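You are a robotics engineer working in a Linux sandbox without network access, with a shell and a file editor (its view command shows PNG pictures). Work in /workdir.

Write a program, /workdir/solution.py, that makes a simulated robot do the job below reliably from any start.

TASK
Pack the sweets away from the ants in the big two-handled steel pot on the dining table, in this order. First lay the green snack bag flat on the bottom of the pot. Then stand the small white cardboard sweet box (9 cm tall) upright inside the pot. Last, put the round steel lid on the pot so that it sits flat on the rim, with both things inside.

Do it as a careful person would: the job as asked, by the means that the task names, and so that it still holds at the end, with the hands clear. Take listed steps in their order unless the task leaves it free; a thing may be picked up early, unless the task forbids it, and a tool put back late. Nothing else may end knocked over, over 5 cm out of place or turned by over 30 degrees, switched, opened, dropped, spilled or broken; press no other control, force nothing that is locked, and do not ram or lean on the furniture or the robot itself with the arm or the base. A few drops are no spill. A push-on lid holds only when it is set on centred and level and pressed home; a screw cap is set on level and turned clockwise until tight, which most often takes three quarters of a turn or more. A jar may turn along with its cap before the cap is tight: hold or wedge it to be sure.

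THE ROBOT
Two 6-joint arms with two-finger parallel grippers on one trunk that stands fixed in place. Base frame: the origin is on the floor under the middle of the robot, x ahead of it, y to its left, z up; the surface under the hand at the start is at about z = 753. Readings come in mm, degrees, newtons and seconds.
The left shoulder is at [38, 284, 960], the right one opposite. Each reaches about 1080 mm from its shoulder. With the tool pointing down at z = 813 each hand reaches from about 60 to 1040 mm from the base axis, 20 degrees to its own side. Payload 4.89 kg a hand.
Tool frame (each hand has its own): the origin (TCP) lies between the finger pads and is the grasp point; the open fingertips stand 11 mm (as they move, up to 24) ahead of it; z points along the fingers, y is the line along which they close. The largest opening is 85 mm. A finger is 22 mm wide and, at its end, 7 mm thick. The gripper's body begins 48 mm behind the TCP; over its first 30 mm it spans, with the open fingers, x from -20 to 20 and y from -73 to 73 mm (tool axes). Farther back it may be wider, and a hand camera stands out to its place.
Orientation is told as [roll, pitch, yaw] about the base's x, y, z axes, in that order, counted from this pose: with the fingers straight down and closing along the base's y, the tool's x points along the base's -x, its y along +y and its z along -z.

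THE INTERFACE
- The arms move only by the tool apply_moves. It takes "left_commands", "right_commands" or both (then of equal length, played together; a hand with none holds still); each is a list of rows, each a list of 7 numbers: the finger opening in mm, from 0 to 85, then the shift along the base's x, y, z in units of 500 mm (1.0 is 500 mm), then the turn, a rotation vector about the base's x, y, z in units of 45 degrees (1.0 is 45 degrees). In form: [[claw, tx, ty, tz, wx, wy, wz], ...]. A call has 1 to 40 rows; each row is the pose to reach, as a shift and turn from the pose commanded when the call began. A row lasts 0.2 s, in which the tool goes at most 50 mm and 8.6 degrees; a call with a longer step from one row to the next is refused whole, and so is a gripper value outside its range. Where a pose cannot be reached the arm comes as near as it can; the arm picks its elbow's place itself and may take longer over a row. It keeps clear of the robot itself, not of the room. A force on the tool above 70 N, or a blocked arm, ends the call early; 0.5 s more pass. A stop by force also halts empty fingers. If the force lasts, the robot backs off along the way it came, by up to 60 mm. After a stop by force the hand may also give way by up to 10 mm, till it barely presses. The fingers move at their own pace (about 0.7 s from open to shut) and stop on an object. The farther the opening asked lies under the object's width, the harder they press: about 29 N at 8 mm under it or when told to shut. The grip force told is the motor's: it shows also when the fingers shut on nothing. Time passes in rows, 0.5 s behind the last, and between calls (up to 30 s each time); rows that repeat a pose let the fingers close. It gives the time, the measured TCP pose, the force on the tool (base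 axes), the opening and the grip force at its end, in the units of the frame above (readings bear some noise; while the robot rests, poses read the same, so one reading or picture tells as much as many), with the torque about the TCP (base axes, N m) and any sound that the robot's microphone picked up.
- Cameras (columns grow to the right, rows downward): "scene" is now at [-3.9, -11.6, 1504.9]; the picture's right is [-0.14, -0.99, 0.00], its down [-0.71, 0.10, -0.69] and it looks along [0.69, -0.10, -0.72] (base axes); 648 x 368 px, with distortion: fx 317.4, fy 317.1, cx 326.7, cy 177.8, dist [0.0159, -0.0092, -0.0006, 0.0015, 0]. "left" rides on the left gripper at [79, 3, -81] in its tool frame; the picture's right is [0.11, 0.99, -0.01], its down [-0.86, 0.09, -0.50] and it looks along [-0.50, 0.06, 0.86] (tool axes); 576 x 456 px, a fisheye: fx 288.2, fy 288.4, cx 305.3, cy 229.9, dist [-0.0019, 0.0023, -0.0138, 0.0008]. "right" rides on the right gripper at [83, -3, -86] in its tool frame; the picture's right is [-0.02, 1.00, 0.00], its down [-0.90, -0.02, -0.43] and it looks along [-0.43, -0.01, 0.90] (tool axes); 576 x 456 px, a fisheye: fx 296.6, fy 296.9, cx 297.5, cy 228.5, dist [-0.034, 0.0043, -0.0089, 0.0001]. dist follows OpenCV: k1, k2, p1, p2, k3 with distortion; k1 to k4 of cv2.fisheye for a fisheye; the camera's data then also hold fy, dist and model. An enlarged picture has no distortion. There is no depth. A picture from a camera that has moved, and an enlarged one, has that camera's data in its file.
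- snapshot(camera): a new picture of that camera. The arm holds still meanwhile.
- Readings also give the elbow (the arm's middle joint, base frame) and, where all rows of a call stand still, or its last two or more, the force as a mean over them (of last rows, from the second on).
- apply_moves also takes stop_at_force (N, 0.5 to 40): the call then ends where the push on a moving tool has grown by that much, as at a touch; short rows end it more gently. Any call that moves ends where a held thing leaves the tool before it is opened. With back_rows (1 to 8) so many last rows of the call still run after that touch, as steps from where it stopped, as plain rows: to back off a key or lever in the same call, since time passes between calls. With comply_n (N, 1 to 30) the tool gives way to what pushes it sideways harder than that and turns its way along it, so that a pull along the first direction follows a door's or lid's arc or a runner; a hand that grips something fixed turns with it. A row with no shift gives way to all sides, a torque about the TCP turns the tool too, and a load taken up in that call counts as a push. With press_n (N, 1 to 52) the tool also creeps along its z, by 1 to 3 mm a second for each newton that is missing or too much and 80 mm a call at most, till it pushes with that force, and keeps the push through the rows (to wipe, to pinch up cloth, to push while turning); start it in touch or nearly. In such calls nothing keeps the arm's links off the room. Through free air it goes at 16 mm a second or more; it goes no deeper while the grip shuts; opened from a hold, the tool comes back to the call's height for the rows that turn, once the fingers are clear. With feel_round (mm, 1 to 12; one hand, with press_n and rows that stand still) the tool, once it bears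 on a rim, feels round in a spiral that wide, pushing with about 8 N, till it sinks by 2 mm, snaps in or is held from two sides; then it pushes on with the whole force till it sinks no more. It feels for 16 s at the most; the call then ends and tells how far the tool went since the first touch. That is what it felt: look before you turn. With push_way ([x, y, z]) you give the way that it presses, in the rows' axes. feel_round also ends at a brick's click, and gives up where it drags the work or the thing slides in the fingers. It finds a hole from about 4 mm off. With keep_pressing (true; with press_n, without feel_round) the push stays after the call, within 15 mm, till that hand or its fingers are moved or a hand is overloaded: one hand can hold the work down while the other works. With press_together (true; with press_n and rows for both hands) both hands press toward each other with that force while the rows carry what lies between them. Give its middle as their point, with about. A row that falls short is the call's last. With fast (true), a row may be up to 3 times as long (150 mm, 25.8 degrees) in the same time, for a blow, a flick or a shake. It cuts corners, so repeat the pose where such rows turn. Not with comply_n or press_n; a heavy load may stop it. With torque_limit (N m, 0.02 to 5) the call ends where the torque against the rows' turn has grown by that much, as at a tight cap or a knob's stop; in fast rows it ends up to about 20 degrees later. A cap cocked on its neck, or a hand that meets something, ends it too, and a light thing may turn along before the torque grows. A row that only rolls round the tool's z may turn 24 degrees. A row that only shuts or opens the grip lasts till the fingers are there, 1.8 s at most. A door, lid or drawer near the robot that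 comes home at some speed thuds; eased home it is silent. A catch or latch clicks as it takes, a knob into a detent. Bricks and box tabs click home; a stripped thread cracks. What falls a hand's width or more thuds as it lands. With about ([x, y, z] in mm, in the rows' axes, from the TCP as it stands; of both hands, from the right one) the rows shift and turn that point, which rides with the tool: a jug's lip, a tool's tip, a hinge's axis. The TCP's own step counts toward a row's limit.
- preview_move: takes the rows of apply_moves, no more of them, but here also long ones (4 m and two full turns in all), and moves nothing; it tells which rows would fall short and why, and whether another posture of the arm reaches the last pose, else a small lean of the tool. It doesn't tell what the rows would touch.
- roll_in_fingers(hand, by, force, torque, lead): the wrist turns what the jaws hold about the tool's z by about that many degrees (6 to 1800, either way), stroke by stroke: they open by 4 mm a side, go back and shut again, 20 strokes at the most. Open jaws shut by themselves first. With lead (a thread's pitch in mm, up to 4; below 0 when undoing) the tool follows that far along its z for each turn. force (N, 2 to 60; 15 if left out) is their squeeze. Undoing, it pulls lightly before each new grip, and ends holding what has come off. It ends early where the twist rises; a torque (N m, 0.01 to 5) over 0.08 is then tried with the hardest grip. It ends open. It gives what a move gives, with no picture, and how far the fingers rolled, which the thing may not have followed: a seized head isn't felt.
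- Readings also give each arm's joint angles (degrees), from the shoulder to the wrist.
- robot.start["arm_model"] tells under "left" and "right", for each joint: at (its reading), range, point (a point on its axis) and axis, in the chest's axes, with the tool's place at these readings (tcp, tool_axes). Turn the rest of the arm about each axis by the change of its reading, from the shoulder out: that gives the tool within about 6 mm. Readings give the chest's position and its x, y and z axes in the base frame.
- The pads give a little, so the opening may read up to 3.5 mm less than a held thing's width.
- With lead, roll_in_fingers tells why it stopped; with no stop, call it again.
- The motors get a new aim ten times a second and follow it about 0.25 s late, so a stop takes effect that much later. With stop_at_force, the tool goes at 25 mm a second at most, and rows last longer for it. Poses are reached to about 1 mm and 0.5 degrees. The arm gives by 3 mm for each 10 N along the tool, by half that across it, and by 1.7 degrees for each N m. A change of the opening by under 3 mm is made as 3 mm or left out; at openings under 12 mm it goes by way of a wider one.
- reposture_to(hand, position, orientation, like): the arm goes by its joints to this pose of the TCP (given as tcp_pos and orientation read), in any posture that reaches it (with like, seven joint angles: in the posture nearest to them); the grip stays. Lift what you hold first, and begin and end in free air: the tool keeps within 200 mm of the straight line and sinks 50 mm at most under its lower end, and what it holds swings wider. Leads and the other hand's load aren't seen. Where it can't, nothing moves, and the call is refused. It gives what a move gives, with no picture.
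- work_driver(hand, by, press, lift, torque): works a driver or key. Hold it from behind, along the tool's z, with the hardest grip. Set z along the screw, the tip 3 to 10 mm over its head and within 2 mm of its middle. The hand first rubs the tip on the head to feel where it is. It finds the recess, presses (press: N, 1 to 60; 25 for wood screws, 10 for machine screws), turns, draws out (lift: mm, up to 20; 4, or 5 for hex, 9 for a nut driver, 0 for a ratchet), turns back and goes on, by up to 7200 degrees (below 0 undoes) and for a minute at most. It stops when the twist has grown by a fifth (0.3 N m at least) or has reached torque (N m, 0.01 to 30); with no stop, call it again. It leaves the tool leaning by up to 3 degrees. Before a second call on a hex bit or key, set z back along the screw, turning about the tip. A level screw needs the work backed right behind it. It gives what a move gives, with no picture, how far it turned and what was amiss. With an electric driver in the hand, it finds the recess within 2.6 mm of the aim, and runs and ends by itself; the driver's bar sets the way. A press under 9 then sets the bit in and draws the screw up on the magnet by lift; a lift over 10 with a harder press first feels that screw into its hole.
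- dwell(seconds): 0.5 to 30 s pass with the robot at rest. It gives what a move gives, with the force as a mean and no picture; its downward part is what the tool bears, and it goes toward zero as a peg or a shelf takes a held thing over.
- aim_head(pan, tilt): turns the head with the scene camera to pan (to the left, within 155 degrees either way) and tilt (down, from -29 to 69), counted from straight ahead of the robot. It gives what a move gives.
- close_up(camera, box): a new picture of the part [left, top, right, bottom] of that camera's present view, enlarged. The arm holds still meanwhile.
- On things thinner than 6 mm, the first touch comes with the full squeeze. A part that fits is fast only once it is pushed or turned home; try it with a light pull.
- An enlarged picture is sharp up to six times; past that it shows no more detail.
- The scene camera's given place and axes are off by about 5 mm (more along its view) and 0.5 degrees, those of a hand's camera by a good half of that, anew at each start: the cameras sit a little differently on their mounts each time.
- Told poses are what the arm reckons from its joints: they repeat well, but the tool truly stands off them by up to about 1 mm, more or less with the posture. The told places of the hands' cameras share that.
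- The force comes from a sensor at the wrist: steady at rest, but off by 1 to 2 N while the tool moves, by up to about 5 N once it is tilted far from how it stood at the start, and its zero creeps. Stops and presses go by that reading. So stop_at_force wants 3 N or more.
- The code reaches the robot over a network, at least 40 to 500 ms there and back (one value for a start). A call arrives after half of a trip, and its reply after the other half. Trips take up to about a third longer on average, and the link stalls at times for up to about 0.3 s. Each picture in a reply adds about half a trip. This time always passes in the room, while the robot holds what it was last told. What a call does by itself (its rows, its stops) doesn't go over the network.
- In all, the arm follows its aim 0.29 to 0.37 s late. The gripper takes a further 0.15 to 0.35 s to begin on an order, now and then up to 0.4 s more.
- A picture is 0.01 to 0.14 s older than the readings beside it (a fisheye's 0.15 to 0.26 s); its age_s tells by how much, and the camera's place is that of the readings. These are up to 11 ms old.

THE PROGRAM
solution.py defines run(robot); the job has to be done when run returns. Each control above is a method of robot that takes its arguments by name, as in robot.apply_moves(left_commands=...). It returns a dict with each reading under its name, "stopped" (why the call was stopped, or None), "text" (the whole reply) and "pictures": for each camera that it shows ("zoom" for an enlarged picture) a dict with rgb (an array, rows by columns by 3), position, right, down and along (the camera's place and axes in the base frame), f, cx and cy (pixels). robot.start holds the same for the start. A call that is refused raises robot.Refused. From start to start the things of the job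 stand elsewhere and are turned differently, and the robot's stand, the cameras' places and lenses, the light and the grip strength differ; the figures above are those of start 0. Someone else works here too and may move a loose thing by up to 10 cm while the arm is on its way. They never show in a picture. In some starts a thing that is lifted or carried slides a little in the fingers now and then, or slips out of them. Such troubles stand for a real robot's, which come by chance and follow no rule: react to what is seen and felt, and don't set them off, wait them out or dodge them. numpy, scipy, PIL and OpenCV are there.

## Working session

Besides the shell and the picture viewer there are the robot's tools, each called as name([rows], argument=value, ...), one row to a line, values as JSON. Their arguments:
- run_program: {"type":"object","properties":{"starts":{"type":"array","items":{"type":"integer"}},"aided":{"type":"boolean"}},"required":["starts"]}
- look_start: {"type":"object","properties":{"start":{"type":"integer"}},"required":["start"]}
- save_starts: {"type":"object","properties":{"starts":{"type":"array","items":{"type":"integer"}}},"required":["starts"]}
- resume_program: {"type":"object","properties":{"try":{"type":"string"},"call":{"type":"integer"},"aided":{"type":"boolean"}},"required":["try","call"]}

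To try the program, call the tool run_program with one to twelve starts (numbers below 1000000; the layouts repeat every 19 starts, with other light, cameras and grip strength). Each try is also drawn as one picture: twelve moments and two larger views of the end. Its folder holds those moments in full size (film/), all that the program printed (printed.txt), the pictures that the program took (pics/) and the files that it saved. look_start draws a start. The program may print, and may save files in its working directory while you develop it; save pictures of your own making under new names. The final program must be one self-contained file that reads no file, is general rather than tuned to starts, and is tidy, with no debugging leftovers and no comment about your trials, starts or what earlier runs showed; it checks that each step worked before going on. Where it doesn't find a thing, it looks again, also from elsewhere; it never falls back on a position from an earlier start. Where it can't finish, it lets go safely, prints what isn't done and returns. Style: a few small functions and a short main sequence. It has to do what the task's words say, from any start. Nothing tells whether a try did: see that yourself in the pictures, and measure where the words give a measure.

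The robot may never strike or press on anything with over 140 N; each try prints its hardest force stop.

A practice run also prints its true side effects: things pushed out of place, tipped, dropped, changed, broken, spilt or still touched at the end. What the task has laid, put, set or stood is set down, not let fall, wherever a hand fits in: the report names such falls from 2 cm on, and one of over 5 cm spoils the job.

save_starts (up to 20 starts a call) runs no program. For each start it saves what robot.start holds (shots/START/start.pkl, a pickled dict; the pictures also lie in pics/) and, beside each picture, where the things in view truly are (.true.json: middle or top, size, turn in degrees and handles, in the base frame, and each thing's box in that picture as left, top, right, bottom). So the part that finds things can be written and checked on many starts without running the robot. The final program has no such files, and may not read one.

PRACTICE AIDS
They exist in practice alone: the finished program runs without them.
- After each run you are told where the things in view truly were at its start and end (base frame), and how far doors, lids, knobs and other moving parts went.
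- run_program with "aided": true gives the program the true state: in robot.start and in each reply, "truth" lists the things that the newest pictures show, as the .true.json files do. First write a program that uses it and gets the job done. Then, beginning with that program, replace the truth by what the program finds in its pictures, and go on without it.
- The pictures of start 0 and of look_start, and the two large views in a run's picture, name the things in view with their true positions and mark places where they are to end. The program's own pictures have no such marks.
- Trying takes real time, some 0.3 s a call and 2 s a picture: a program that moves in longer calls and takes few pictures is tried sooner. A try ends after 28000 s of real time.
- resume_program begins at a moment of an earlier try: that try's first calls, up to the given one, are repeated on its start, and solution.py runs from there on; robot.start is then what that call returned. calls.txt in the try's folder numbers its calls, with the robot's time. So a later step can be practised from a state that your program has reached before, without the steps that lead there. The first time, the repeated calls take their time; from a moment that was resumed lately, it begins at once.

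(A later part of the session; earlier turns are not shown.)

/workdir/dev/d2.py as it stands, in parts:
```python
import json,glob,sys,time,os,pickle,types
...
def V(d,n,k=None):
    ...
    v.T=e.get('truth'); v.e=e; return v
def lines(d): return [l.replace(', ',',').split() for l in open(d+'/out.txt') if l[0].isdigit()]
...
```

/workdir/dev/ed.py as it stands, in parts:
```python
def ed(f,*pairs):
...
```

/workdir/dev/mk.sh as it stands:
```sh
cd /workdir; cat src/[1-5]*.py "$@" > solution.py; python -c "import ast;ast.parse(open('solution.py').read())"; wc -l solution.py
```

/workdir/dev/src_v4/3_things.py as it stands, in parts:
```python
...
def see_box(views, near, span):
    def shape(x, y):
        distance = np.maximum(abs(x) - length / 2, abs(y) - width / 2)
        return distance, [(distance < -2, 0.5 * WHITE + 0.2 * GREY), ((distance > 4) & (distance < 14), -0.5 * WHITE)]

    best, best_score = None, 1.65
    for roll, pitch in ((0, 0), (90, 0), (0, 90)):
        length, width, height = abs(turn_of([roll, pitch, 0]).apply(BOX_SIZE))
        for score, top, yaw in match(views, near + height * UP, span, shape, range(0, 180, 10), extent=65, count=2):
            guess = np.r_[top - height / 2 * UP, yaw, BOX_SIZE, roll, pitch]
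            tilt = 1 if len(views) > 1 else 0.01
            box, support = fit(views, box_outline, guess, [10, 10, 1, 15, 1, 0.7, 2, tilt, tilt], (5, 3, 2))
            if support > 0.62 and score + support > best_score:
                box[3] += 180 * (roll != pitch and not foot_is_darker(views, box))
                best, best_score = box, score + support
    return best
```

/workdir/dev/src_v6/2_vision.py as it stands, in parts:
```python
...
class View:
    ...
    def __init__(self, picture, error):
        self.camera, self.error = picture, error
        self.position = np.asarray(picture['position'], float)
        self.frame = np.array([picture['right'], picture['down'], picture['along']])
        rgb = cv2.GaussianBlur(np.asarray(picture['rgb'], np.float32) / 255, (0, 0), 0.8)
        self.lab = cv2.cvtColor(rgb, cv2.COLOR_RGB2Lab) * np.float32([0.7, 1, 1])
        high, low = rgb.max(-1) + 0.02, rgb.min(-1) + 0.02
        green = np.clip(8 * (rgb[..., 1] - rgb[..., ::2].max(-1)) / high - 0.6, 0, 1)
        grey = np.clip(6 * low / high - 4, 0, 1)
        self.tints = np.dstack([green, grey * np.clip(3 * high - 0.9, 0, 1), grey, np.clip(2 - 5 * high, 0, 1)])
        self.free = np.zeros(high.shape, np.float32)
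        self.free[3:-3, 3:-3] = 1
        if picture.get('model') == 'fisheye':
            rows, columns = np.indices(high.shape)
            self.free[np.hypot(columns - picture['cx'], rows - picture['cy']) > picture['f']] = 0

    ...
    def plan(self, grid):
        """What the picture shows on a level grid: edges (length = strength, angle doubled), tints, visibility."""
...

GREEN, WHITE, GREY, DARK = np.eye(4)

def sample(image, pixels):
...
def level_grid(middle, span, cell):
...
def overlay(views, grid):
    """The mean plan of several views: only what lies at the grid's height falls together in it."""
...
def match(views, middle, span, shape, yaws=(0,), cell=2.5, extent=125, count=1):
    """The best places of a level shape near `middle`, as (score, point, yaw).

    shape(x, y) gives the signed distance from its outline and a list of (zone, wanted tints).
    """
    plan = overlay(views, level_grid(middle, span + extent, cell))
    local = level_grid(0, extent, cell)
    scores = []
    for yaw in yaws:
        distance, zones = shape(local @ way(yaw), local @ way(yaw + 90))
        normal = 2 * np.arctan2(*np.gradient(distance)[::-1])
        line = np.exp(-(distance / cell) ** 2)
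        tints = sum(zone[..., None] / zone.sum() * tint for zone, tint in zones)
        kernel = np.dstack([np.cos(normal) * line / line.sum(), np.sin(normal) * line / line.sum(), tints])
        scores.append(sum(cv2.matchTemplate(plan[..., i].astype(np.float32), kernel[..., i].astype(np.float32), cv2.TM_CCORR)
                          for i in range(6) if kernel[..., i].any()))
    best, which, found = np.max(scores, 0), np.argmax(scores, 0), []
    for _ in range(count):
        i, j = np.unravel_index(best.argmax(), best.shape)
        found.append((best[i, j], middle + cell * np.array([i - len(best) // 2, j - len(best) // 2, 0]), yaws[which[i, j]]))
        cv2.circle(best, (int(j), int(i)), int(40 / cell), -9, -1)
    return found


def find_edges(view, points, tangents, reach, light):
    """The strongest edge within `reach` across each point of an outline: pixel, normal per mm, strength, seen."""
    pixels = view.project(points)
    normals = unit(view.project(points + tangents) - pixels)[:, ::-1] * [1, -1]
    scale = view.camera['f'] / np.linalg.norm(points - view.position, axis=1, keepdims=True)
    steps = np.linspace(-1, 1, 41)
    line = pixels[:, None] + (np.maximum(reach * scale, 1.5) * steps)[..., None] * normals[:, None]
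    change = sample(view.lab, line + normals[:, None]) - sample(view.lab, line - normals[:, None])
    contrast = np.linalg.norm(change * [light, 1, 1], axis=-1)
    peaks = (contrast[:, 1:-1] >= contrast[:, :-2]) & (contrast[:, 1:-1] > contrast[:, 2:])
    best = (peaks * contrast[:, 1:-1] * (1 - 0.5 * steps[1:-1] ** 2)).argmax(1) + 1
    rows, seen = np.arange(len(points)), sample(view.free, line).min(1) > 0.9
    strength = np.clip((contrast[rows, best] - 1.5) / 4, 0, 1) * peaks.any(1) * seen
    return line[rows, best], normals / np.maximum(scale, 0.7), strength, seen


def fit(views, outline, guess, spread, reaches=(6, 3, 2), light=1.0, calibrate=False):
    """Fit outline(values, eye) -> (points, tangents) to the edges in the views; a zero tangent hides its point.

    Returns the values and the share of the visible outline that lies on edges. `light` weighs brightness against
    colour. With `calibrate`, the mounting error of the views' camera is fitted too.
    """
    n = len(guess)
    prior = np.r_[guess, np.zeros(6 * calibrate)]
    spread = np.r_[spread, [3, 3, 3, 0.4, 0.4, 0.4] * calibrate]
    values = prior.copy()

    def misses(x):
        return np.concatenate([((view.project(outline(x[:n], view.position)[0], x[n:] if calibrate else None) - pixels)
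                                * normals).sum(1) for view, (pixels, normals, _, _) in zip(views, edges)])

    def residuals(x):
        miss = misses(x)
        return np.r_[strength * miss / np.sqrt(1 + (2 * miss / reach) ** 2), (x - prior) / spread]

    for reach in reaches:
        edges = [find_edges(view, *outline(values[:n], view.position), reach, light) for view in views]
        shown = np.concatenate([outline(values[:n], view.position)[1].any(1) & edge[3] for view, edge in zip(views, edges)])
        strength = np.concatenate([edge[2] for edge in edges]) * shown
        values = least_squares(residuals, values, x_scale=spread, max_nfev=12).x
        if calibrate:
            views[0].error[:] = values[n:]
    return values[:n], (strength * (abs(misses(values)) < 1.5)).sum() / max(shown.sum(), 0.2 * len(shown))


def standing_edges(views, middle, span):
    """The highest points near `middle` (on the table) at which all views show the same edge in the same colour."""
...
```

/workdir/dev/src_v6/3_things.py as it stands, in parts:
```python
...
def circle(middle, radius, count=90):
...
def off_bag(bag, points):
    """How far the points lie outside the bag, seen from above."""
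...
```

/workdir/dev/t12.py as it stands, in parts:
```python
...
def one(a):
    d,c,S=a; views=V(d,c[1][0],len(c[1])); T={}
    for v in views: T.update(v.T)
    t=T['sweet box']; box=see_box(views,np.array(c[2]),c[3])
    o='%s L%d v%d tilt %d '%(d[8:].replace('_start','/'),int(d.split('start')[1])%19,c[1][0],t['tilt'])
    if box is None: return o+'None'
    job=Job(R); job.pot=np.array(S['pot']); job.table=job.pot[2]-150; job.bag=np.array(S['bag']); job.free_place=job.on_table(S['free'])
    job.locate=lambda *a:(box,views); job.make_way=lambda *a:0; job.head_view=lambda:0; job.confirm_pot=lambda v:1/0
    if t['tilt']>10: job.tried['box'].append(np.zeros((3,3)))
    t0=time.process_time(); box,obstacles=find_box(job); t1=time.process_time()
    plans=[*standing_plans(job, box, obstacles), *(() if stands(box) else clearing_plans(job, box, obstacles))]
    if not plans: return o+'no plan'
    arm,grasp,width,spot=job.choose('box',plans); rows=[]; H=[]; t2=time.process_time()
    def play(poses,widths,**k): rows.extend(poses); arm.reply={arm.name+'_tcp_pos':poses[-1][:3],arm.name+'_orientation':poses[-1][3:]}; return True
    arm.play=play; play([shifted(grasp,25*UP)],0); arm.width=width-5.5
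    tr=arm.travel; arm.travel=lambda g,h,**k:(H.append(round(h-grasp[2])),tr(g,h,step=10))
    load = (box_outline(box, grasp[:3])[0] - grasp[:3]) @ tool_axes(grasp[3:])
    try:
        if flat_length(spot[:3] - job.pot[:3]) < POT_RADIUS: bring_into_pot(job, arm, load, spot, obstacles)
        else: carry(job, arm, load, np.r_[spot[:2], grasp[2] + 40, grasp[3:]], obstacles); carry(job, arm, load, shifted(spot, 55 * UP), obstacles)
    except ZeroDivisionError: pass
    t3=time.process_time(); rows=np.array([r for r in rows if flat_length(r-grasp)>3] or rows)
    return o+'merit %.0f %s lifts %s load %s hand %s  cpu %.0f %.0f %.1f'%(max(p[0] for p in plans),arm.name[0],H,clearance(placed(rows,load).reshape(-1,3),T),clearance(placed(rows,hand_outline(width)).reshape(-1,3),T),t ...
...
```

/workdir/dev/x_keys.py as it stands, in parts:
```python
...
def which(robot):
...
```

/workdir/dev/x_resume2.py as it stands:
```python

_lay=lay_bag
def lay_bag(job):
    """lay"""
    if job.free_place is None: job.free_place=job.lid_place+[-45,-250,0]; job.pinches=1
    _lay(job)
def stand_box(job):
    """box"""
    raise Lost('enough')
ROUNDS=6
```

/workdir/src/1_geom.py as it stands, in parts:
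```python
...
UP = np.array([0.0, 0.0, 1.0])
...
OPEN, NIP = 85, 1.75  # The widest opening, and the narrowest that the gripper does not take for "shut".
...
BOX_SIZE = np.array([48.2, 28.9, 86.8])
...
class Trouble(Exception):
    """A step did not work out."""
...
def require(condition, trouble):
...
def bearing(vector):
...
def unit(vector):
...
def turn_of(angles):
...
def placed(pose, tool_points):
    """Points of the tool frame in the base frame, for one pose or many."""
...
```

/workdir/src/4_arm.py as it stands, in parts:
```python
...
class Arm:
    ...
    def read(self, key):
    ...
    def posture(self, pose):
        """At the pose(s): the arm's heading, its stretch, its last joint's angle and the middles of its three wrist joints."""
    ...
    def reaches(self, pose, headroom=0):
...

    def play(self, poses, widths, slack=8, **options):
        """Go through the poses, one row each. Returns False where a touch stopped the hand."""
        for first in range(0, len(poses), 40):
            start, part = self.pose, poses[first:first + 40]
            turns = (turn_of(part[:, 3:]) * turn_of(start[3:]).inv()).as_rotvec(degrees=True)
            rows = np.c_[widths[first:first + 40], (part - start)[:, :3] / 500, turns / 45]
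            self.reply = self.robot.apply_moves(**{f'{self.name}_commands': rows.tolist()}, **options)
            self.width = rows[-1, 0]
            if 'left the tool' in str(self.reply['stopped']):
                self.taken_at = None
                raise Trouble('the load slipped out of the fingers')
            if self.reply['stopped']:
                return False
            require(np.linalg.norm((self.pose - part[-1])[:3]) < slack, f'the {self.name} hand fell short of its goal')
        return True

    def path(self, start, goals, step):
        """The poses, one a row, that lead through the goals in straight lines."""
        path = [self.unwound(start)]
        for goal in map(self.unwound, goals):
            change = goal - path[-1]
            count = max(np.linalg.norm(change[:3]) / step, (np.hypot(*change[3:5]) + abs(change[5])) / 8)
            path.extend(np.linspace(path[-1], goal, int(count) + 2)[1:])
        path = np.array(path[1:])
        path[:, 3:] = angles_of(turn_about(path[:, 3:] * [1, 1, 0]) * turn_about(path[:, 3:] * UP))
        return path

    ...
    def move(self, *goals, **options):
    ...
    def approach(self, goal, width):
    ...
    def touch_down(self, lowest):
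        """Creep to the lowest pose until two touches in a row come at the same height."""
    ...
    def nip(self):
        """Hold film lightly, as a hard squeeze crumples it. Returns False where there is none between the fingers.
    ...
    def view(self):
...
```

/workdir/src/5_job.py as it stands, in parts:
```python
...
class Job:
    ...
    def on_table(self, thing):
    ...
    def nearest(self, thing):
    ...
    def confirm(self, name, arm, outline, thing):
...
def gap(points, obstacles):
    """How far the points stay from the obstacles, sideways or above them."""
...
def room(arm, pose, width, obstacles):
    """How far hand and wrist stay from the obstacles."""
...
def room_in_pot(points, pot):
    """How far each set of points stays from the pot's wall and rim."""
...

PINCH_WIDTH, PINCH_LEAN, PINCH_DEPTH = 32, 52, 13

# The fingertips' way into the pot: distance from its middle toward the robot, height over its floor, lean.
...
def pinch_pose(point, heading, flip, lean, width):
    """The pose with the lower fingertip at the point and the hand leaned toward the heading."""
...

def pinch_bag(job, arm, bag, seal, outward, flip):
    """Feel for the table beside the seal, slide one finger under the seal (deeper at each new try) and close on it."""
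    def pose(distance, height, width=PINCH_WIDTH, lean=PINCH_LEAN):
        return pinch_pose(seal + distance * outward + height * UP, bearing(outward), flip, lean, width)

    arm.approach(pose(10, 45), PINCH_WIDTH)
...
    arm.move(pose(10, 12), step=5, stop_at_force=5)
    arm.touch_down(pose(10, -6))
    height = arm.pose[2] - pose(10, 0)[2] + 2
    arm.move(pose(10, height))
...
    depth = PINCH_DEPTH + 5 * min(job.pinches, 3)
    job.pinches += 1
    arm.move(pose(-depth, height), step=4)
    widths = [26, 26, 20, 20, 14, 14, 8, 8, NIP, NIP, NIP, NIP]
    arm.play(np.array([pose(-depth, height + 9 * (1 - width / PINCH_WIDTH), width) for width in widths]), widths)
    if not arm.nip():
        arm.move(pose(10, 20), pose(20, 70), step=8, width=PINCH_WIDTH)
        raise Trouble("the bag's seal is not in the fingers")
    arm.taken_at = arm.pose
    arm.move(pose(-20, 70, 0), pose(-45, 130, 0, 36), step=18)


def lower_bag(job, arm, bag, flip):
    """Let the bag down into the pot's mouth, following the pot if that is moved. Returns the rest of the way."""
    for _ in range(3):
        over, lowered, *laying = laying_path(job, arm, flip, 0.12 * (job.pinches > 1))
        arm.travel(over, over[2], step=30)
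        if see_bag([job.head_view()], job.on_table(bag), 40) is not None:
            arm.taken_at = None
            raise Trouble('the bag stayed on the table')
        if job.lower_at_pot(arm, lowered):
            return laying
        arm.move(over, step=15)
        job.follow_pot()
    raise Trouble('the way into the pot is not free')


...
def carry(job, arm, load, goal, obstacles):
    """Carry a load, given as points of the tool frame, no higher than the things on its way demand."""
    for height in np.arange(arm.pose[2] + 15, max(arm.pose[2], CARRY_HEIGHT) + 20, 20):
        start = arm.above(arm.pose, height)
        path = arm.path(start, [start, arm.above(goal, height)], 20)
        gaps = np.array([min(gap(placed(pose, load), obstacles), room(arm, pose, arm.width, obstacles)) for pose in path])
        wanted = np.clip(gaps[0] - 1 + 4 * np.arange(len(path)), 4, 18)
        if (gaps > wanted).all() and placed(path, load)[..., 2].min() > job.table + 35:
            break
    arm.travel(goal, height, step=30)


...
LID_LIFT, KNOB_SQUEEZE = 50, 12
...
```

```bash
cd /workdir && python - <<'E'
import sys; sys.path.insert(0,'dev')
from ed import ed
s=open('src/4_arm.py').read()
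a=s.index("    def play("); b=s.index("    def path(")
s=s[:a]+'''    def play(self, poses, widths, slack=8, **options):
        """Go through the poses, one row each. Returns False where a touch stopped the hand."""
        while len(poses):
            start, part = self.pose, poses[:40]
            turns = (turn_of(part[:, 3:]) * turn_of(start[3:]).inv()).as_rotvec(degrees=True)
            rows = np.c_[widths[:40], (part - start)[:, :3] / 500, turns / 45]
            self.reply = self.robot.apply_moves(**{f'{self.name}_commands': rows.tolist()}, **options)
            self.width, done = rows[-1, 0], len(part)
            misses = np.linalg.norm((part - self.pose)[:, :3], axis=1)
            if 'left the tool' in str(self.reply['stopped']):
                self.check_load()
                done = misses.argmin() + 1
            elif self.reply['stopped']:
                return False
            else:
                require(misses[-1] < slack, f'the {self.name} hand fell short of its goal')
            poses, widths = poses[done:], widths[done:]
        return True

    def check_load(self):
        """React to a reported slip. Lightly held film is barely felt, so only the cameras can tell that it is gone."""
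        if self.width > NIP and self.read('finger_force') < 1:
            self.taken_at = None
        require(self.width <= NIP, 'the load slipped in the fingers')

'''+s[b:]
open('src/4_arm.py','w').write(s)
s=open('src/5_job.py').read()
a=s.index("def pinch_bag("); b=s.index("def lower_bag(")
s=s[:a]+'''def pinch_bag(job, arm, bag, seal, outward, flip):
    """Feel for the table beside the seal, slide one finger under the seal, close on it and lift it."""
    aside, depth, play = PINCHES[job.pinches % len(PINCHES)]

    def pose(distance, height, width=PINCH_WIDTH, lean=PINCH_LEAN):
        point = seal + aside * np.cross(outward, UP) + distance * outward + height * UP
        return pinch_pose(point, bearing(outward), flip, lean, width)

    arm.approach(pose(10, 45), PINCH_WIDTH)
    job.confirm('bag', arm, bag_outline, bag)
    arm.move(pose(10, 12), step=5, stop_at_force=5)
    arm.touch_down(pose(10, -6))
    height = arm.pose[2] - pose(10, 0)[2] + play
    arm.move(pose(10, height))
    job.confirm('bag', arm, bag_outline, bag)
    job.pinches += 1
    arm.move(pose(-depth, height), step=4)
    widths = [26, 26, 20, 20, 14, 14, 8, 8, NIP, NIP, NIP, NIP]
    arm.play(np.array([pose(-depth, height + 9 * (1 - width / PINCH_WIDTH), width) for width in widths]), widths)
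    if not arm.nip():
        arm.move(pose(10, 20), pose(20, 70), step=8, width=PINCH_WIDTH)
        raise Trouble("the bag's seal is not in the fingers")
    arm.taken_at = arm.pose
    arm.move(pose(-20, 70, 0), pose(-45, 130, 0, 36), step=18)


'''+s[b:]
open('src/5_job.py','w').write(s)
ed('src/5_job.py','''PINCH_WIDTH, PINCH_LEAN, PINCH_DEPTH = 32, 52, 13
''','''PINCH_WIDTH, PINCH_LEAN = 32, 52

# Where the lower fingertip goes: how far aside of the seal's middle, how deep under it, how high over the table.
# A pinch bends the film, so the next one takes another spot.
PINCHES = [(0, 13, 2), (20, 16, 0.7), (-20, 16, 0.7), (0, 23, 0.7), (35, 20, 0.7), (-35, 20, 0.7)]
''')
E
sh dev/mk.sh dev/trace.py dev/x_resume2.py; awk '$2>365 && $2<400 && $4=="close_up"' runs/060_start241/calls.txt runs/061_start242/calls.txt
```

```text
1191 solution.py
138 375.4 s close_up
122 371.4 s close_up
```

resume_program(try="060_start241", call=138, aided=true)

```text
start 241: the program ran to its end; ended at 556 s after 69 calls; force stops 0; side effects: none; picture: runs/062_start241/film.png
truly, at the start (base frame, mm): coconut candy bag middle [497.0, -225.0, 755.0]; sweet box middle [453.0, -391.0, 785.0], turned 154.0 degrees; pot lid middle [557.0, 28.0, 762.0], turned 105.0 degrees; stock pot middle [809.0, -72.0, 816.0], turned 84.0 degrees; vitamin tub middle [684.0, -399.0, 919.0], turned 99.0 degrees; milk powder tin middle [685.0, -404.0, 820.0], turned 99.0 degrees; tea box middle [463.0, -503.0, 783.0], turned 94.0 degrees
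truly, at the end (base frame, mm): coconut candy bag middle [830.0, -66.0, 762.0]; sweet box middle [453.0, -391.0, 785.0], turned 154.0 degrees; pot lid middle [557.0, 28.0, 762.0], turned 105.0 degrees; stock pot middle [809.0, -72.0, 816.0], turned 84.0 degrees; vitamin tub middle [684.0, -399.0, 919.0], turned 99.0 degrees; tea box middle [463.0, -503.0, 783.0], turned 94.0 degrees; small glass middle [490.0, -570.0, 783.0], turned 80.0 degrees
Trouble: enough.
Not done: box; put the lid flat on the pot's rim
```

resume_program(try="061_start242", call=122, aided=true)

```text
start 242: the program ran to its end; ended at 570 s after 64 calls; force stops 0; side effects: none; picture: runs/063_start242/film.png
truly, at the start (base frame, mm): coconut candy bag middle [493.0, -21.0, 765.0]; sweet box middle [548.0, -168.0, 796.0], turned -97.0 degrees; pot lid middle [511.0, 235.0, 773.0], turned 101.0 degrees; stock pot middle [815.0, 142.0, 826.0], turned 95.0 degrees; vitamin tub middle [648.0, -241.0, 931.0], turned 92.0 degrees; milk powder tin middle [648.0, -245.0, 831.0], turned 92.0 degrees; tea box middle [483.0, -298.0, 793.0], turned 118.0 degrees
truly, at the end (base frame, mm): coconut candy bag middle [833.0, 132.0, 770.0]; stock pot top [815.0, 142.0, 756.0], turned 95.0 degrees; sweet box middle [548.0, -168.0, 796.0], turned -97.0 degrees; pot lid middle [511.0, 235.0, 773.0], turned 101.0 degrees; stock pot middle [815.0, 142.0, 826.0], turned 95.0 degrees; vitamin tub middle [648.0, -241.0, 931.0], turned 92.0 degrees; small glass middle [517.0, -361.0, 794.0], turned 63.0 degrees; tea box middle [483.0, -298.0, 793.0], turned 118.0 degrees
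Trouble: enough.
Not done: box; put the lid flat on the pot's rim
```

```bash
cd /workdir; F='plan \|STOP\|Trouble\|see_bag.*+[34] \[.*| T\|heard\|grip 1.8'; for d in runs/062_* runs/063_*; do grep "$F" $d/out.txt | sed 's/\(see_bag v[0-9]*+[34]\).*| T/\1 T/' | cut -c1-130; echo; done
```

```text
451 see_bag v12+4 T [526.0, -219.0, 755.0] top 27 z [18, 18, 14, 15]
451 plan bag 68.7 right [538, -133, 775, -52, 0, -8] [536, -151, 742] [0, 1, 0] 1
475 STOP right left [-0.1, -0.1, 10.7] [0.5, 0.9, -0.9] 
477 STOP right left [-0.1, 0.7, 9.9] [0.3, 1.2, 0.2] 
485 grip 1.8 1.4 0.2
489 grip 1.8 2.5 0.0
493 grip 1.8 2.5 0.0
498 grip 1.8 1.4 0.1
502 grip 1.8 1.4 0.7
551 see_bag v22+3 T [830.0, -66.0, 762.0] top 42 z [42, 20, 25, 26]
Trouble: enough.

468 see_bag v12+4 T [490.0, -22.0, 765.0] top 26 z [14, 18, 18, 14]
477 plan bag 67.5 left [470, 63, 785, -52, 0, 13] [475, 45, 752] [0, 1, 0] 1
499 STOP left left [0.3, -0.1, 10.1] [-0.3, 2.3, 0.5] 
501 STOP left left [0.2, 0.1, 10.0] [-0.2, 1.8, 0.9] 
510 grip 1.8 1.6 0.8
564 see_bag v22+3 T [833.0, 132.0, 770.0] top 31 z [25, 19, 27, 23]
Trouble: enough.
```

```bash
cd /workdir && sh dev/mk.sh && python -m pyflakes solution.py 2>&1 | head; awk 'length>125 {print FILENAME":"FNR": "length}' src/*.py; cat dev/inpot.py; python - <<'E'
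import ast,re
s=open('/workdir/solution.py').read(); t=ast.parse(s)
names=[n.name for n in ast.walk(t) if isinstance(n,(ast.FunctionDef,ast.ClassDef))]+[x.id for n in t.body if isinstance(n,ast.Assign) for x in ast.walk(n.targets[0]) if isinstance(x,ast.Name)]
print('unused',[n for n in names if len(re.findall(r'\b'+n+r'\b',s))<2])
print(sorted([(n.end_lineno-n.lineno+1,n.name) for n in ast.walk(t) if isinstance(n,ast.FunctionDef)])[-6:])
E
sed -n '/^def touching_plans/,/^GRIP_DEPTH/p' solution.py | grep -v '^$' | sed -n '14,48p'
```

```text
1100 solution.py
python3.13: No module named pyflakes
src/3_things.py:142: 130
src/4_arm.py:30: 127
src/5_job.py:301: 127
src/5_job.py:303: 131
src/5_job.py:450: 130
# sheet of the last look into the open pot of each run
import sys,json,glob,cv2
for f in sorted(glob.glob('/workdir/src/[1-3]*.py')): exec(open(f).read())
ims=[]
for d in sys.argv[1:]:
    L=json.load(open(d+'/log2.json')); c=[c for c in L['calls'] if c[0]=='see_bag' and len(c[1])==3][-1]; n=c[1][2]
    im=cv2.imread(f'{d}/v{n:02d}.png'); v=View(dict(L['views'][n]['pic'],rgb=im[...,::-1]),np.zeros(6))
    u=v.project(np.array(c[2])+40*UP); im=cv2.resize(cv2.getRectSubPix(im,(230,230),tuple(u)),(345,345),interpolation=cv2.INTER_CUBIC)
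    cv2.putText(im,d[5:],(2,14),0,.5,(0,255,255)); ims.append(im)
while len(ims)%4: ims.append(ims[0]*0)
cv2.imwrite('dev/v.png',np.vstack([np.hstack(ims[i:i+4]) for i in range(0,len(ims),4)]))
unused ['run', 'DARK']
[(18, 'play'), (18, 'project'), (18, 'stand_box'), (22, 'match'), (24, 'pinch_bag'), (27, 'fit')]
PINCH_WIDTH, PINCH_LEAN = 32, 52
# Where the lower fingertip goes: how far aside of the seal's middle, how deep under it, how high over the table.
# A pinch bends the film, so the next one takes another spot.
PINCHES = [(0, 13, 2), (20, 16, 0.7), (-20, 16, 0.7), (0, 23, 0.7), (35, 20, 0.7), (-35, 20, 0.7)]
# The fingertips' way into the pot: distance from its middle toward the robot, height over its floor, lean.
# The hanging bag's far end meets the floor by the far wall, then the held end is drawn back and down.
LAYING = [(10, 295, 36), (0, 165, 35), (-65, 146, 34), (-66, 137, 34), (-32, 126, 34), (0, 113, 30), (20, 96, 18),
          (30, 72, 8), (35, 49, 1)]
def pinch_pose(point, heading, flip, lean, width):
    """The pose with the lower fingertip at the point and the hand leaned toward the heading."""
    return pose_with(point, [0, flip * width / 2, tip(width)], [-flip * lean, 0, heading - 90 * flip])
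def laying_path(job, arm, flip, shortening=0):
    """The poses along LAYING, kept clear of the rim, for a bag that creases have shortened by that share."""
    heading, path = bearing(-job.floor), []
    for distance, height, lean in LAYING:
        height -= min(height, BAG_LENGTH) * shortening
        pose = pinch_pose(job.floor + distance * way(heading) + height * UP, heading, flip, lean, 0)
        pose = arm.leaned(pose, [0, 0, tip(0)])
        path.append(shifted(pose, min(room_in_pot(placed(pose, hand_outline(0)), job.pot) - 6, 0) * way(heading)))
def bag_plans(job, bag, obstacles):
    """The ways to pinch a seal that stands off the table. Over the lid, the leaning hand is sure to find room."""
    middles, _, normals = bag_sides(bag)
    for arm, end, flip in itertools.product(job.arms, (1, 3), (1, -1)):
        seal, outward = job.on_table(middles[end]), normals[end]
        grasp = pinch_pose(seal + 10 * outward + 6 * UP, bearing(outward), flip, PINCH_LEAN, PINCH_WIDTH)
        free = room(arm, grasp, PINCH_WIDTH, obstacles)
        if free > 5 and arm.reaches(grasp, 110) and arm.reaches(laying_path(job, arm, flip)).all():
            merit = min(free, 40) + 15 * outward @ unit(job.lid_place - seal) + 15 * (arm is job.nearest(job.pot))
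            droop = max(job.table + 13 - middles[end, 2], 0)
            yield merit - 12 * droop - abs(arm.posture(grasp).twist) / 50, arm, grasp, seal, outward, flip
def push_bag(job, bag, obstacles):
    """Push the bag by one of its sides toward where it first lay."""
    middles, _, normals = bag_sides(bag)
    side = (normals @ (bag[:3] - job.free_place)).argmax()
```

```bash
cd /workdir && python - <<'E'
import sys; sys.path.insert(0,'dev')
from ed import ed
ed('src/2_vision.py',", grey, np.clip(2 - 5 * high, 0, 1)])",", grey])","GREEN, WHITE, GREY, DARK = np.eye(4)","GREEN, WHITE, GREY = np.eye(3)","for i in range(6) if kernel","for i in range(5) if kernel")
ed('src/4_arm.py',"done = misses.argmin() + 1","done = misses.argmin()")
ed('src/5_job.py','''    """Push the bag by one of its sides toward where it first lay."""''','''    """Push the bag by one of its sides, away from the lid and toward where it first lay."""''',
"(normals @ (bag[:3] - job.free_place)).argmax()","(normals @ (bag[:3] - job.free_place + 20 * unit(job.lid_place - bag[:3]))).argmax()")
E
awk 'length>120 {print FILENAME":"FNR": "$0}' src/*.py
```

```text
src/2_vision.py:96:         scores.append(sum(cv2.matchTemplate(plan[..., i].astype(np.float32), kernel[..., i].astype(np.float32), cv2.TM_CCORR)
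src/2_vision.py:101:         found.append((best[i, j], middle + cell * np.array([i - len(best) // 2, j - len(best) // 2, 0]), yaws[which[i, j]]))
src/2_vision.py:143:         shown = np.concatenate([outline(values[:n], view.position)[1].any(1) & edge[3] for view, edge in zip(views, edges)])
src/3_things.py:142:             box, support = fit(views, box_outline, np.r_[top - height / 2 * UP, yaw, BOX_SIZE, roll, pitch], spread, (5, 4, 3, 2))
src/4_arm.py:30:         """At the pose(s): the arm's heading, its stretch, its last joint's angle and the middles of its three wrist joints."""
src/5_job.py:105:         return np.vstack([standing_edges(views, self.on_table(thing), 300), circle(self.pot[:3], self.pot[3] - 2, 150)[0]])
src/5_job.py:172:     """Put shut fingertips on a point, with room to shift a thing that cannot be gripped where it lies. Returns the arm."""
src/5_job.py:301:     """The pose with the most room in which to stand the box (width between the fingers, depth, grip height) beside the bag."""
src/5_job.py:303:     heading, radius, skew = (grid.ravel() for grid in np.meshgrid(range(0, 360, 8), range(56, 90, 3), [-15, 0, 15, 165, 180, 195]))
src/5_job.py:313:     free = np.minimum.reduce([off_bag(job.bag, soles).min(-1), room_in_pot(soles, job.pot), room_in_pot(hands, job.pot)])
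src/5_job.py:334:             ease = min(free, 40) / 20 - abs(pitch) / 20 - abs(arm.posture(grasp).twist) / 200 + (arm is job.nearest(box))
src/5_job.py:342:     """The ways to take a fallen box by its middle and lay it where the bag was, best with its top end toward the robot."""
src/5_job.py:394:         gaps = np.array([min(gap(placed(pose, load), obstacles), room(arm, pose, arm.width, obstacles)) for pose in path])
src/5_job.py:450:         if arm.reaches(grasp, 60) and arm.reaches(seat, LID_LIFT + 15) and arm.reaches(grasp, seat[2] - grasp[2] + LID_LIFT + 15):
```

```bash
cd /workdir && python - <<'E'
import sys; sys.path.insert(0,'dev')
from ed import ed
ed('src/2_vision.py',
"    plan = overlay(views, level_grid(middle, span + extent, cell))\n","    plan = np.float32(overlay(views, level_grid(middle, span + extent, cell)))\n",
"""        kernel = np.dstack([np.cos(normal) * line / line.sum(), np.sin(normal) * line / line.sum(), tints])
        scores.append(sum(cv2.matchTemplate(plan[..., i].astype(np.float32), kernel[..., i].astype(np.float32), cv2.TM_CCORR)
                          for i in range(5) if kernel[..., i].any()))
""","""        kernel = np.float32(np.dstack([np.cos(normal) * line / line.sum(), np.sin(normal) * line / line.sum(), tints]))
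        layers = zip(cv2.split(plan), cv2.split(kernel))
        scores.append(sum(cv2.matchTemplate(seen, wanted, cv2.TM_CCORR) for seen, wanted in layers if wanted.any()))
""",
"""        found.append((best[i, j], middle + cell * np.array([i - len(best) // 2, j - len(best) // 2, 0]), yaws[which[i, j]]))
""","""        offset = cell * np.array([i - len(best) // 2, j - len(best) // 2, 0])
        found.append((best[i, j], middle + offset, yaws[which[i, j]]))
""",
"""        shown = np.concatenate([outline(values[:n], view.position)[1].any(1) & edge[3] for view, edge in zip(views, edges)])
""","""        shown = np.concatenate([edge[3] for edge in edges])
""",
"sample(view.free, line).min(1) > 0.9\n","(sample(view.free, line).min(1) > 0.9) & tangents.any(1)\n",
"np.concatenate([edge[2] for edge in edges]) * shown","np.concatenate([edge[2] for edge in edges])")
ed('src/3_things.py',"""            box, support = fit(views, box_outline, np.r_[top - height / 2 * UP, yaw, BOX_SIZE, roll, pitch], spread, (5, 4, 3, 2))
""","""            guess = np.r_[top - height / 2 * UP, yaw, BOX_SIZE, roll, pitch]
            box, support = fit(views, box_outline, guess, spread, (5, 4, 3, 2))
""")
ed('src/4_arm.py',"its last joint's angle and the middles of its three wrist joints.","its last joint's angle and its three wrist joints' places.")
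ed('src/5_job.py',"""        return np.vstack([standing_edges(views, self.on_table(thing), 300), circle(self.pot[:3], self.pot[3] - 2, 150)[0]])
""","""        rim, _ = circle(self.pot[:3], self.pot[3] - 2, 150)
        return np.vstack([standing_edges(views, self.on_table(thing), 300), rim])
""","with room to shift a thing that cannot be gripped where it lies. Returns the arm.","with room to shift a thing that cannot be gripped there. Returns the arm.",
"The pose with the most room in which to stand the box (width between the fingers, depth, grip height) beside the bag.","The roomiest pose in which to stand the box (width between the fingers, depth, grip height) beside the bag.",
"""    heading, radius, skew = (grid.ravel() for grid in np.meshgrid(range(0, 360, 8), range(56, 90, 3), [-15, 0, 15, 165, 180, 195]))
""","""    choices = np.meshgrid(range(0, 360, 8), range(56, 90, 3), [-15, 0, 15, 165, 180, 195])
    heading, radius, skew = np.reshape(choices, (3, -1))
""","""    free = np.minimum.reduce([off_bag(job.bag, soles).min(-1), room_in_pot(soles, job.pot), room_in_pot(hands, job.pot)])
""","""    free = np.min([off_bag(job.bag, soles).min(-1), room_in_pot(soles, job.pot), room_in_pot(hands, job.pot)], 0)
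""","""            ease = min(free, 40) / 20 - abs(pitch) / 20 - abs(arm.posture(grasp).twist) / 200 + (arm is job.nearest(box))
""","""            ease = (min(free, 40) - abs(pitch)) / 20 - abs(arm.posture(grasp).twist) / 200 + (arm is job.nearest(box))
""","best with its top end toward the robot.","best with its top toward the robot.",
"""        gaps = np.array([min(gap(placed(pose, load), obstacles), room(arm, pose, arm.width, obstacles)) for pose in path])
""","""        gaps = [min(gap(placed(pose, load), obstacles), room(arm, pose, arm.width, obstacles)) for pose in path]
""","(gaps > wanted).all()","(wanted < gaps).all()",
"""        if arm.reaches(grasp, 60) and arm.reaches(seat, LID_LIFT + 15) and arm.reaches(grasp, seat[2] - grasp[2] + LID_LIFT + 15):
""","""        highest = max(seat[2], grasp[2]) + LID_LIFT + 15
        if arm.reaches(grasp, highest - grasp[2]) and arm.reaches(seat, highest - seat[2]) and arm.reaches(grasp):
""")
E
sh dev/mk.sh; cp -r src dev/src_v7; cd dev; cat > reg.py <<'E'
from d2 import *
for d in sys.argv[1:]:
    L=json.load(open(d+'/log2.json')); W=[w for w in lines(d) if w[1].startswith('see_')]
    out=[]
    for c,w in zip(L['calls'],W):
        r=globals()[c[0]]([V(d,n) for n in c[1]],np.array(c[2]),c[3]); o=eval(w[3])
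        out.append('-' if r is None and o is None else 'XX' if r is None or o is None else '%.1f'%abs(r[:3]-o[:3]).max())
    print(d,*out)
E
python reg.py ../runs/055_start230 ../runs/055_start234; sed -i 's/job.confirm_pot=lambda v:1\/0/job.lower_at_pot=lambda *v:1\/0/' t12.py; python t12.py ../runs/055_start230 ../runs/055_start234
```

```text
1105 solution.py
../runs/055_start230 0.0 0.1 0.1 0.1 0.0 - 0.2 0.1 - 0.1 0.0 0.2 0.1 0.1 0.1 0.2 0.1 0.1 0.1 0.1 0.0 0.1 0.1 0.0 0.0
../runs/055_start234 0.0 0.1 0.1 0.1 0.5 - 0.1 0.0 - 0.1 0.1 0.0 0.0 0.0 0.0 0.2 0.0 0.0 0.1 0.0 0.1 0.1 0.1 0.0 - 0.1 0.1 0.1 0.0 0.1 0.1 0.0 0.1
055/230 L2 v25 tilt 0 merit 14 l lifts [60, 161] load (24, 'stock pot') hand (22, 'stock pot')  cpu 2 1 0.3
055/234 L6 v25 tilt 0 merit 4 r lifts [40, 161] load (24, 'stock pot') hand (45, 'vitamin tub')  cpu 2 1 0.2
```

run_program(starts=[243,244,245,246,247,248,249,250,251,252,253,254])

```text
start 243: the program ran to its end; ended at 394 s after 150 calls; force stops 0; side effects: none; picture: runs/064_start243/film.png
truly, at the start (base frame, mm): coconut candy bag middle [554.0, -130.0, 759.0]; sweet box middle [569.0, -303.0, 789.0], turned -141.0 degrees; pot lid middle [591.0, 121.0, 767.0], turned 86.0 degrees; stock pot middle [850.0, 25.0, 820.0], turned 100.0 degrees; vitamin tub middle [711.0, -345.0, 922.0], turned 62.0 degrees; milk powder tin middle [708.0, -350.0, 824.0], turned 62.0 degrees; tea glass middle [825.0, -220.0, 800.0], turned 90.0 degrees; tea box middle [542.0, -404.0, 787.0], turned 109.0 degrees; small glass middle [574.0, -473.0, 788.0], turned 80.0 degrees; omelette plate middle [960.0, -320.0, 757.0], turned 95.0 degrees
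truly, at the end (base frame, mm): pot lid middle [850.0, 25.0, 917.0], turned 96.0 degrees; stock pot middle [850.0, 25.0, 820.0], turned 100.0 degrees; vitamin tub middle [711.0, -345.0, 922.0], turned 62.0 degrees; tea box middle [542.0, -404.0, 787.0], turned 109.0 degrees; small glass middle [574.0, -473.0, 788.0], turned 80.0 degrees
Trouble: the lid is no longer where it was.
Done.

start 244: the program ran to its end; ended at 456 s after 199 calls; force stops 0; side effects: none; picture: runs/064_start244/film.png
truly, at the start (base frame, mm): coconut candy bag middle [513.0, -62.0, 755.0]; sweet box middle [579.0, -302.0, 786.0], turned 106.0 degrees; pot lid middle [543.0, 189.0, 763.0], turned 81.0 degrees; stock pot middle [826.0, 90.0, 817.0], turned 79.0 degrees; vitamin tub middle [686.0, -278.0, 913.0], turned 102.0 degrees; milk powder tin middle [687.0, -283.0, 818.0], turned 102.0 degrees; tea box middle [502.0, -336.0, 783.0], turned 118.0 degrees; small glass middle [531.0, -408.0, 784.0], turned 120.0 degrees; tea glass middle [732.0, -139.0, 797.0], turned 107.0 degrees
truly, at the end (base frame, mm): pot lid middle [825.0, 90.0, 913.0], turned 94.0 degrees; stock pot middle [826.0, 90.0, 817.0], turned 79.0 degrees; small glass middle [531.0, -408.0, 784.0], turned 120.0 degrees; tea box middle [502.0, -336.0, 783.0], turned 118.0 degrees; vitamin tub middle [686.0, -278.0, 913.0], turned 102.0 degrees
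Trouble: the load slipped in the fingers.
Trouble: the lid is no longer where it was.
Trouble: the load slipped in the fingers.
Done.

start 245: the program ran to its end; ended at 392 s after 154 calls; force stops 0; side effects: none; picture: runs/064_start245/film.png
truly, at the start (base frame, mm): coconut candy bag middle [476.0, -202.0, 766.0]; stock pot top [802.0, -86.0, 757.0], turned 102.0 degrees; sweet box middle [821.0, -282.0, 795.0], turned -131.0 degrees; pot lid middle [545.0, 57.0, 774.0], turned 96.0 degrees; stock pot middle [802.0, -86.0, 827.0], turned 102.0 degrees; vitamin tub middle [643.0, -442.0, 925.0], turned 89.0 degrees; milk powder tin middle [642.0, -447.0, 829.0], turned 89.0 degrees; tea glass middle [688.0, -323.0, 807.0], turned 39.0 degrees; tea box middle [441.0, -466.0, 793.0], turned 63.0 degrees
truly, at the end (base frame, mm): coconut candy bag middle [819.0, -90.0, 771.0]; pot lid middle [803.0, -87.0, 924.0], turned 74.0 degrees; stock pot middle [802.0, -86.0, 827.0], turned 102.0 degrees; vitamin tub middle [643.0, -442.0, 925.0], turned 89.0 degrees; tea box middle [441.0, -466.0, 793.0], turned 63.0 degrees; small glass middle [466.0, -543.0, 795.0], turned 69.0 degrees; milk powder tin middle [642.0, -447.0, 829.0], turned 89.0 degrees
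Trouble: the load slipped in the fingers.
Done.

start 246: the program ran to its end; ended at 324 s after 135 calls; force stops 0; side effects: none; picture: runs/064_start246/film.png
truly, at the start (base frame, mm): coconut candy bag middle [616.0, 7.0, 769.0]; sweet box middle [672.0, -122.0, 797.0], turned 56.0 degrees; pot lid middle [648.0, 254.0, 776.0], turned 85.0 degrees; stock pot middle [910.0, 166.0, 830.0], turned 101.0 degrees; vitamin tub middle [806.0, -220.0, 938.0], turned 137.0 degrees; tea box middle [608.0, -261.0, 795.0], turned 158.0 degrees; milk powder tin middle [810.0, -223.0, 836.0], turned 137.0 degrees; small glass middle [613.0, -338.0, 798.0], turned 83.0 degrees
truly, at the end (base frame, mm): pot lid middle [911.0, 166.0, 927.0], turned 83.0 degrees; stock pot middle [910.0, 166.0, 830.0], turned 101.0 degrees
Done.

start 247: the program ran to its end; ended at 426 s after 151 calls; force stops 0; side effects: none; picture: runs/064_start247/film.png
truly, at the start (base frame, mm): coconut candy bag middle [526.0, -121.0, 767.0]; sweet box middle [564.0, -243.0, 798.0], turned -96.0 degrees; pot lid middle [572.0, 138.0, 774.0], turned 72.0 degrees; stock pot middle [852.0, -3.0, 828.0], turned 73.0 degrees; vitamin tub middle [742.0, -351.0, 931.0], turned 133.0 degrees; tea box middle [492.0, -390.0, 795.0], turned 57.0 degrees; milk powder tin middle [746.0, -354.0, 831.0], turned 132.0 degrees; small glass middle [483.0, -463.0, 796.0], turned 76.0 degrees; tea glass middle [793.0, -218.0, 808.0], turned 101.0 degrees
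truly, at the end (base frame, mm): pot lid middle [853.0, -3.0, 925.0], turned 56.0 degrees; stock pot middle [852.0, -3.0, 828.0], turned 73.0 degrees; small glass middle [483.0, -463.0, 796.0], turned 76.0 degrees; tea box middle [492.0, -390.0, 795.0], turned 57.0 degrees; vitamin tub middle [742.0, -351.0, 931.0], turned 133.0 degrees
Trouble: the lid is no longer where it was.
Done.

start 248: the program ran to its end; ended at 456 s after 161 calls; force stops 0; side effects: none; picture: runs/064_start248/film.png
truly, at the start (base frame, mm): coconut candy bag middle [521.0, -56.0, 770.0]; sweet box middle [508.0, -229.0, 798.0], turned 106.0 degrees; pot lid middle [558.0, 191.0, 778.0], turned 83.0 degrees; stock pot middle [827.0, 100.0, 831.0], turned 105.0 degrees; vitamin tub middle [672.0, -245.0, 933.0], turned 105.0 degrees; milk powder tin middle [673.0, -250.0, 835.0], turned 105.0 degrees; tea glass middle [760.0, -123.0, 811.0], turned 82.0 degrees; tea box middle [507.0, -334.0, 796.0], turned 103.0 degrees; small glass middle [565.0, -402.0, 799.0], turned 53.0 degrees
truly, at the end (base frame, mm): pot lid middle [827.0, 99.0, 928.0], turned 81.0 degrees; stock pot middle [827.0, 100.0, 831.0], turned 105.0 degrees; tea box middle [507.0, -334.0, 796.0], turned 103.0 degrees; small glass middle [565.0, -402.0, 799.0], turned 53.0 degrees; vitamin tub middle [672.0, -245.0, 933.0], turned 105.0 degrees
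Trouble: the load slipped in the fingers.
Done.

start 249: the program ran to its end; ended at 364 s after 133 calls; force stops 0; side effects: none; picture: runs/064_start249/film.png
truly, at the start (base frame, mm): coconut candy bag middle [518.0, -111.0, 760.0]; sweet box middle [598.0, -200.0, 791.0], turned 27.0 degrees; pot lid middle [542.0, 142.0, 768.0], turned 111.0 degrees; stock pot middle [826.0, 51.0, 821.0], turned 108.0 degrees; vitamin tub middle [741.0, -358.0, 922.0], turned 49.0 degrees; tea glass middle [726.0, -195.0, 801.0], turned 108.0 degrees; milk powder tin middle [738.0, -362.0, 824.0], turned 48.0 degrees; tea box middle [497.0, -385.0, 789.0], turned 78.0 degrees
truly, at the end (base frame, mm): pot lid middle [827.0, 50.0, 918.0], turned 115.0 degrees; stock pot middle [826.0, 51.0, 821.0], turned 108.0 degrees; small glass middle [502.0, -455.0, 789.0], turned 81.0 degrees; tea box middle [497.0, -385.0, 789.0], turned 78.0 degrees; vitamin tub middle [741.0, -358.0, 922.0], turned 49.0 degrees
Done.

start 250: the program ran to its end; ended at 362 s after 131 calls; force stops 0; side effects: none; picture: runs/064_start250/film.png
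truly, at the start (base frame, mm): coconut candy bag middle [479.0, -9.0, 770.0]; sweet box middle [458.0, -116.0, 799.0], turned 163.0 degrees; pot lid middle [507.0, 264.0, 778.0], turned 95.0 degrees; stock pot middle [781.0, 158.0, 831.0], turned 99.0 degrees; vitamin tub middle [638.0, -179.0, 928.0], turned 145.0 degrees; milk powder tin middle [642.0, -182.0, 833.0], turned 144.0 degrees; tea box middle [471.0, -284.0, 796.0], turned 112.0 degrees; small glass middle [477.0, -353.0, 799.0], turned 83.0 degrees; tea glass middle [739.0, -69.0, 811.0], turned 82.0 degrees
truly, at the end (base frame, mm): pot lid middle [780.0, 158.0, 928.0], turned 96.0 degrees; stock pot middle [781.0, 158.0, 831.0], turned 99.0 degrees; small glass middle [477.0, -353.0, 799.0], turned 83.0 degrees; tea box middle [471.0, -284.0, 796.0], turned 112.0 degrees
Done.

start 251: the program ran to its end; ended at 321 s after 131 calls; force stops 0; side effects: none; picture: runs/064_start251/film.png
truly, at the start (base frame, mm): coconut candy bag middle [577.0, -40.0, 757.0]; sweet box middle [564.0, -182.0, 785.0], turned 115.0 degrees; pot lid middle [587.0, 220.0, 765.0], turned 94.0 degrees; stock pot middle [871.0, 129.0, 818.0], turned 104.0 degrees; vitamin tub middle [722.0, -255.0, 918.0], turned 85.0 degrees; milk powder tin middle [722.0, -260.0, 820.0], turned 85.0 degrees; tea box middle [570.0, -316.0, 783.0], turned 104.0 degrees; small glass middle [578.0, -384.0, 786.0], turned 84.0 degrees
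truly, at the end (base frame, mm): pot lid middle [871.0, 129.0, 915.0], turned 95.0 degrees; stock pot middle [871.0, 129.0, 818.0], turned 104.0 degrees; small glass middle [578.0, -384.0, 786.0], turned 84.0 degrees
Done.

start 252: the program ran to its end; ended at 335 s after 128 calls; force stops 0; side effects: none; picture: runs/064_start252/film.png
truly, at the start (base frame, mm): coconut candy bag middle [566.0, -221.0, 767.0]; sweet box middle [581.0, -338.0, 796.0], turned -152.0 degrees; pot lid middle [634.0, 24.0, 775.0], turned 87.0 degrees; stock pot middle [889.0, -115.0, 828.0], turned 94.0 degrees; vitamin tub middle [747.0, -453.0, 933.0], turned 46.0 degrees; tea box middle [499.0, -487.0, 794.0], turned 76.0 degrees; milk powder tin middle [743.0, -456.0, 832.0], turned 46.0 degrees
truly, at the end (base frame, mm): coconut candy bag middle [908.0, -119.0, 772.0]; pot lid middle [890.0, -115.0, 925.0], turned 69.0 degrees; stock pot middle [889.0, -115.0, 828.0], turned 94.0 degrees; tea box middle [499.0, -487.0, 794.0], turned 76.0 degrees; small glass middle [494.0, -558.0, 796.0], turned 71.0 degrees; vitamin tub middle [747.0, -453.0, 933.0], turned 46.0 degrees
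Done.

start 253: the program ran to its end; ended at 419 s after 153 calls; force stops 0; side effects: none; picture: runs/064_start253/film.png
truly, at the start (base frame, mm): coconut candy bag middle [592.0, -93.0, 765.0]; sweet box middle [602.0, -301.0, 796.0], turned 155.0 degrees; pot lid middle [644.0, 152.0, 773.0], turned 108.0 degrees; stock pot middle [901.0, 41.0, 826.0], turned 74.0 degrees; vitamin tub middle [725.0, -321.0, 924.0], turned 88.0 degrees; milk powder tin middle [724.0, -326.0, 828.0], turned 88.0 degrees; tea box middle [556.0, -370.0, 794.0], turned 94.0 degrees; small glass middle [562.0, -436.0, 794.0], turned 78.0 degrees; tea glass middle [823.0, -242.0, 806.0], turned 114.0 degrees
truly, at the end (base frame, mm): pot lid middle [901.0, 41.0, 923.0], turned 114.0 degrees; stock pot middle [901.0, 41.0, 826.0], turned 74.0 degrees; small glass middle [562.0, -436.0, 794.0], turned 78.0 degrees; tea box middle [556.0, -370.0, 794.0], turned 94.0 degrees; vitamin tub middle [725.0, -321.0, 924.0], turned 88.0 degrees
Trouble: the lid is no longer where it was.
Done.

start 254: the program ran to its end; ended at 349 s after 151 calls; force stops 0; side effects: none; picture: runs/064_start254/film.png
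truly, at the start (base frame, mm): coconut candy bag middle [484.0, -205.0, 770.0]; sweet box middle [460.0, -343.0, 800.0], turned -74.0 degrees; pot lid middle [531.0, 46.0, 778.0], turned 79.0 degrees; stock pot middle [806.0, -58.0, 831.0], turned 98.0 degrees; vitamin tub middle [594.0, -426.0, 936.0], turned 138.0 degrees; milk powder tin middle [598.0, -429.0, 836.0], turned 138.0 degrees; tea glass middle [761.0, -313.0, 811.0], turned 125.0 degrees; tea box middle [450.0, -483.0, 798.0], turned 94.0 degrees; small glass middle [476.0, -548.0, 799.0], turned 107.0 degrees
truly, at the end (base frame, mm): coconut candy bag middle [826.0, -54.0, 775.0]; pot lid middle [807.0, -58.0, 928.0], turned 70.0 degrees; stock pot middle [806.0, -58.0, 831.0], turned 98.0 degrees; vitamin tub middle [594.0, -426.0, 936.0], turned 138.0 degrees; tea box middle [450.0, -483.0, 798.0], turned 94.0 degrees; milk powder tin middle [598.0, -429.0, 836.0], turned 138.0 degrees; small glass middle [476.0, -548.0, 799.0], turned 107.0 degrees
Trouble: the lid is no longer where it was.
Done.
```

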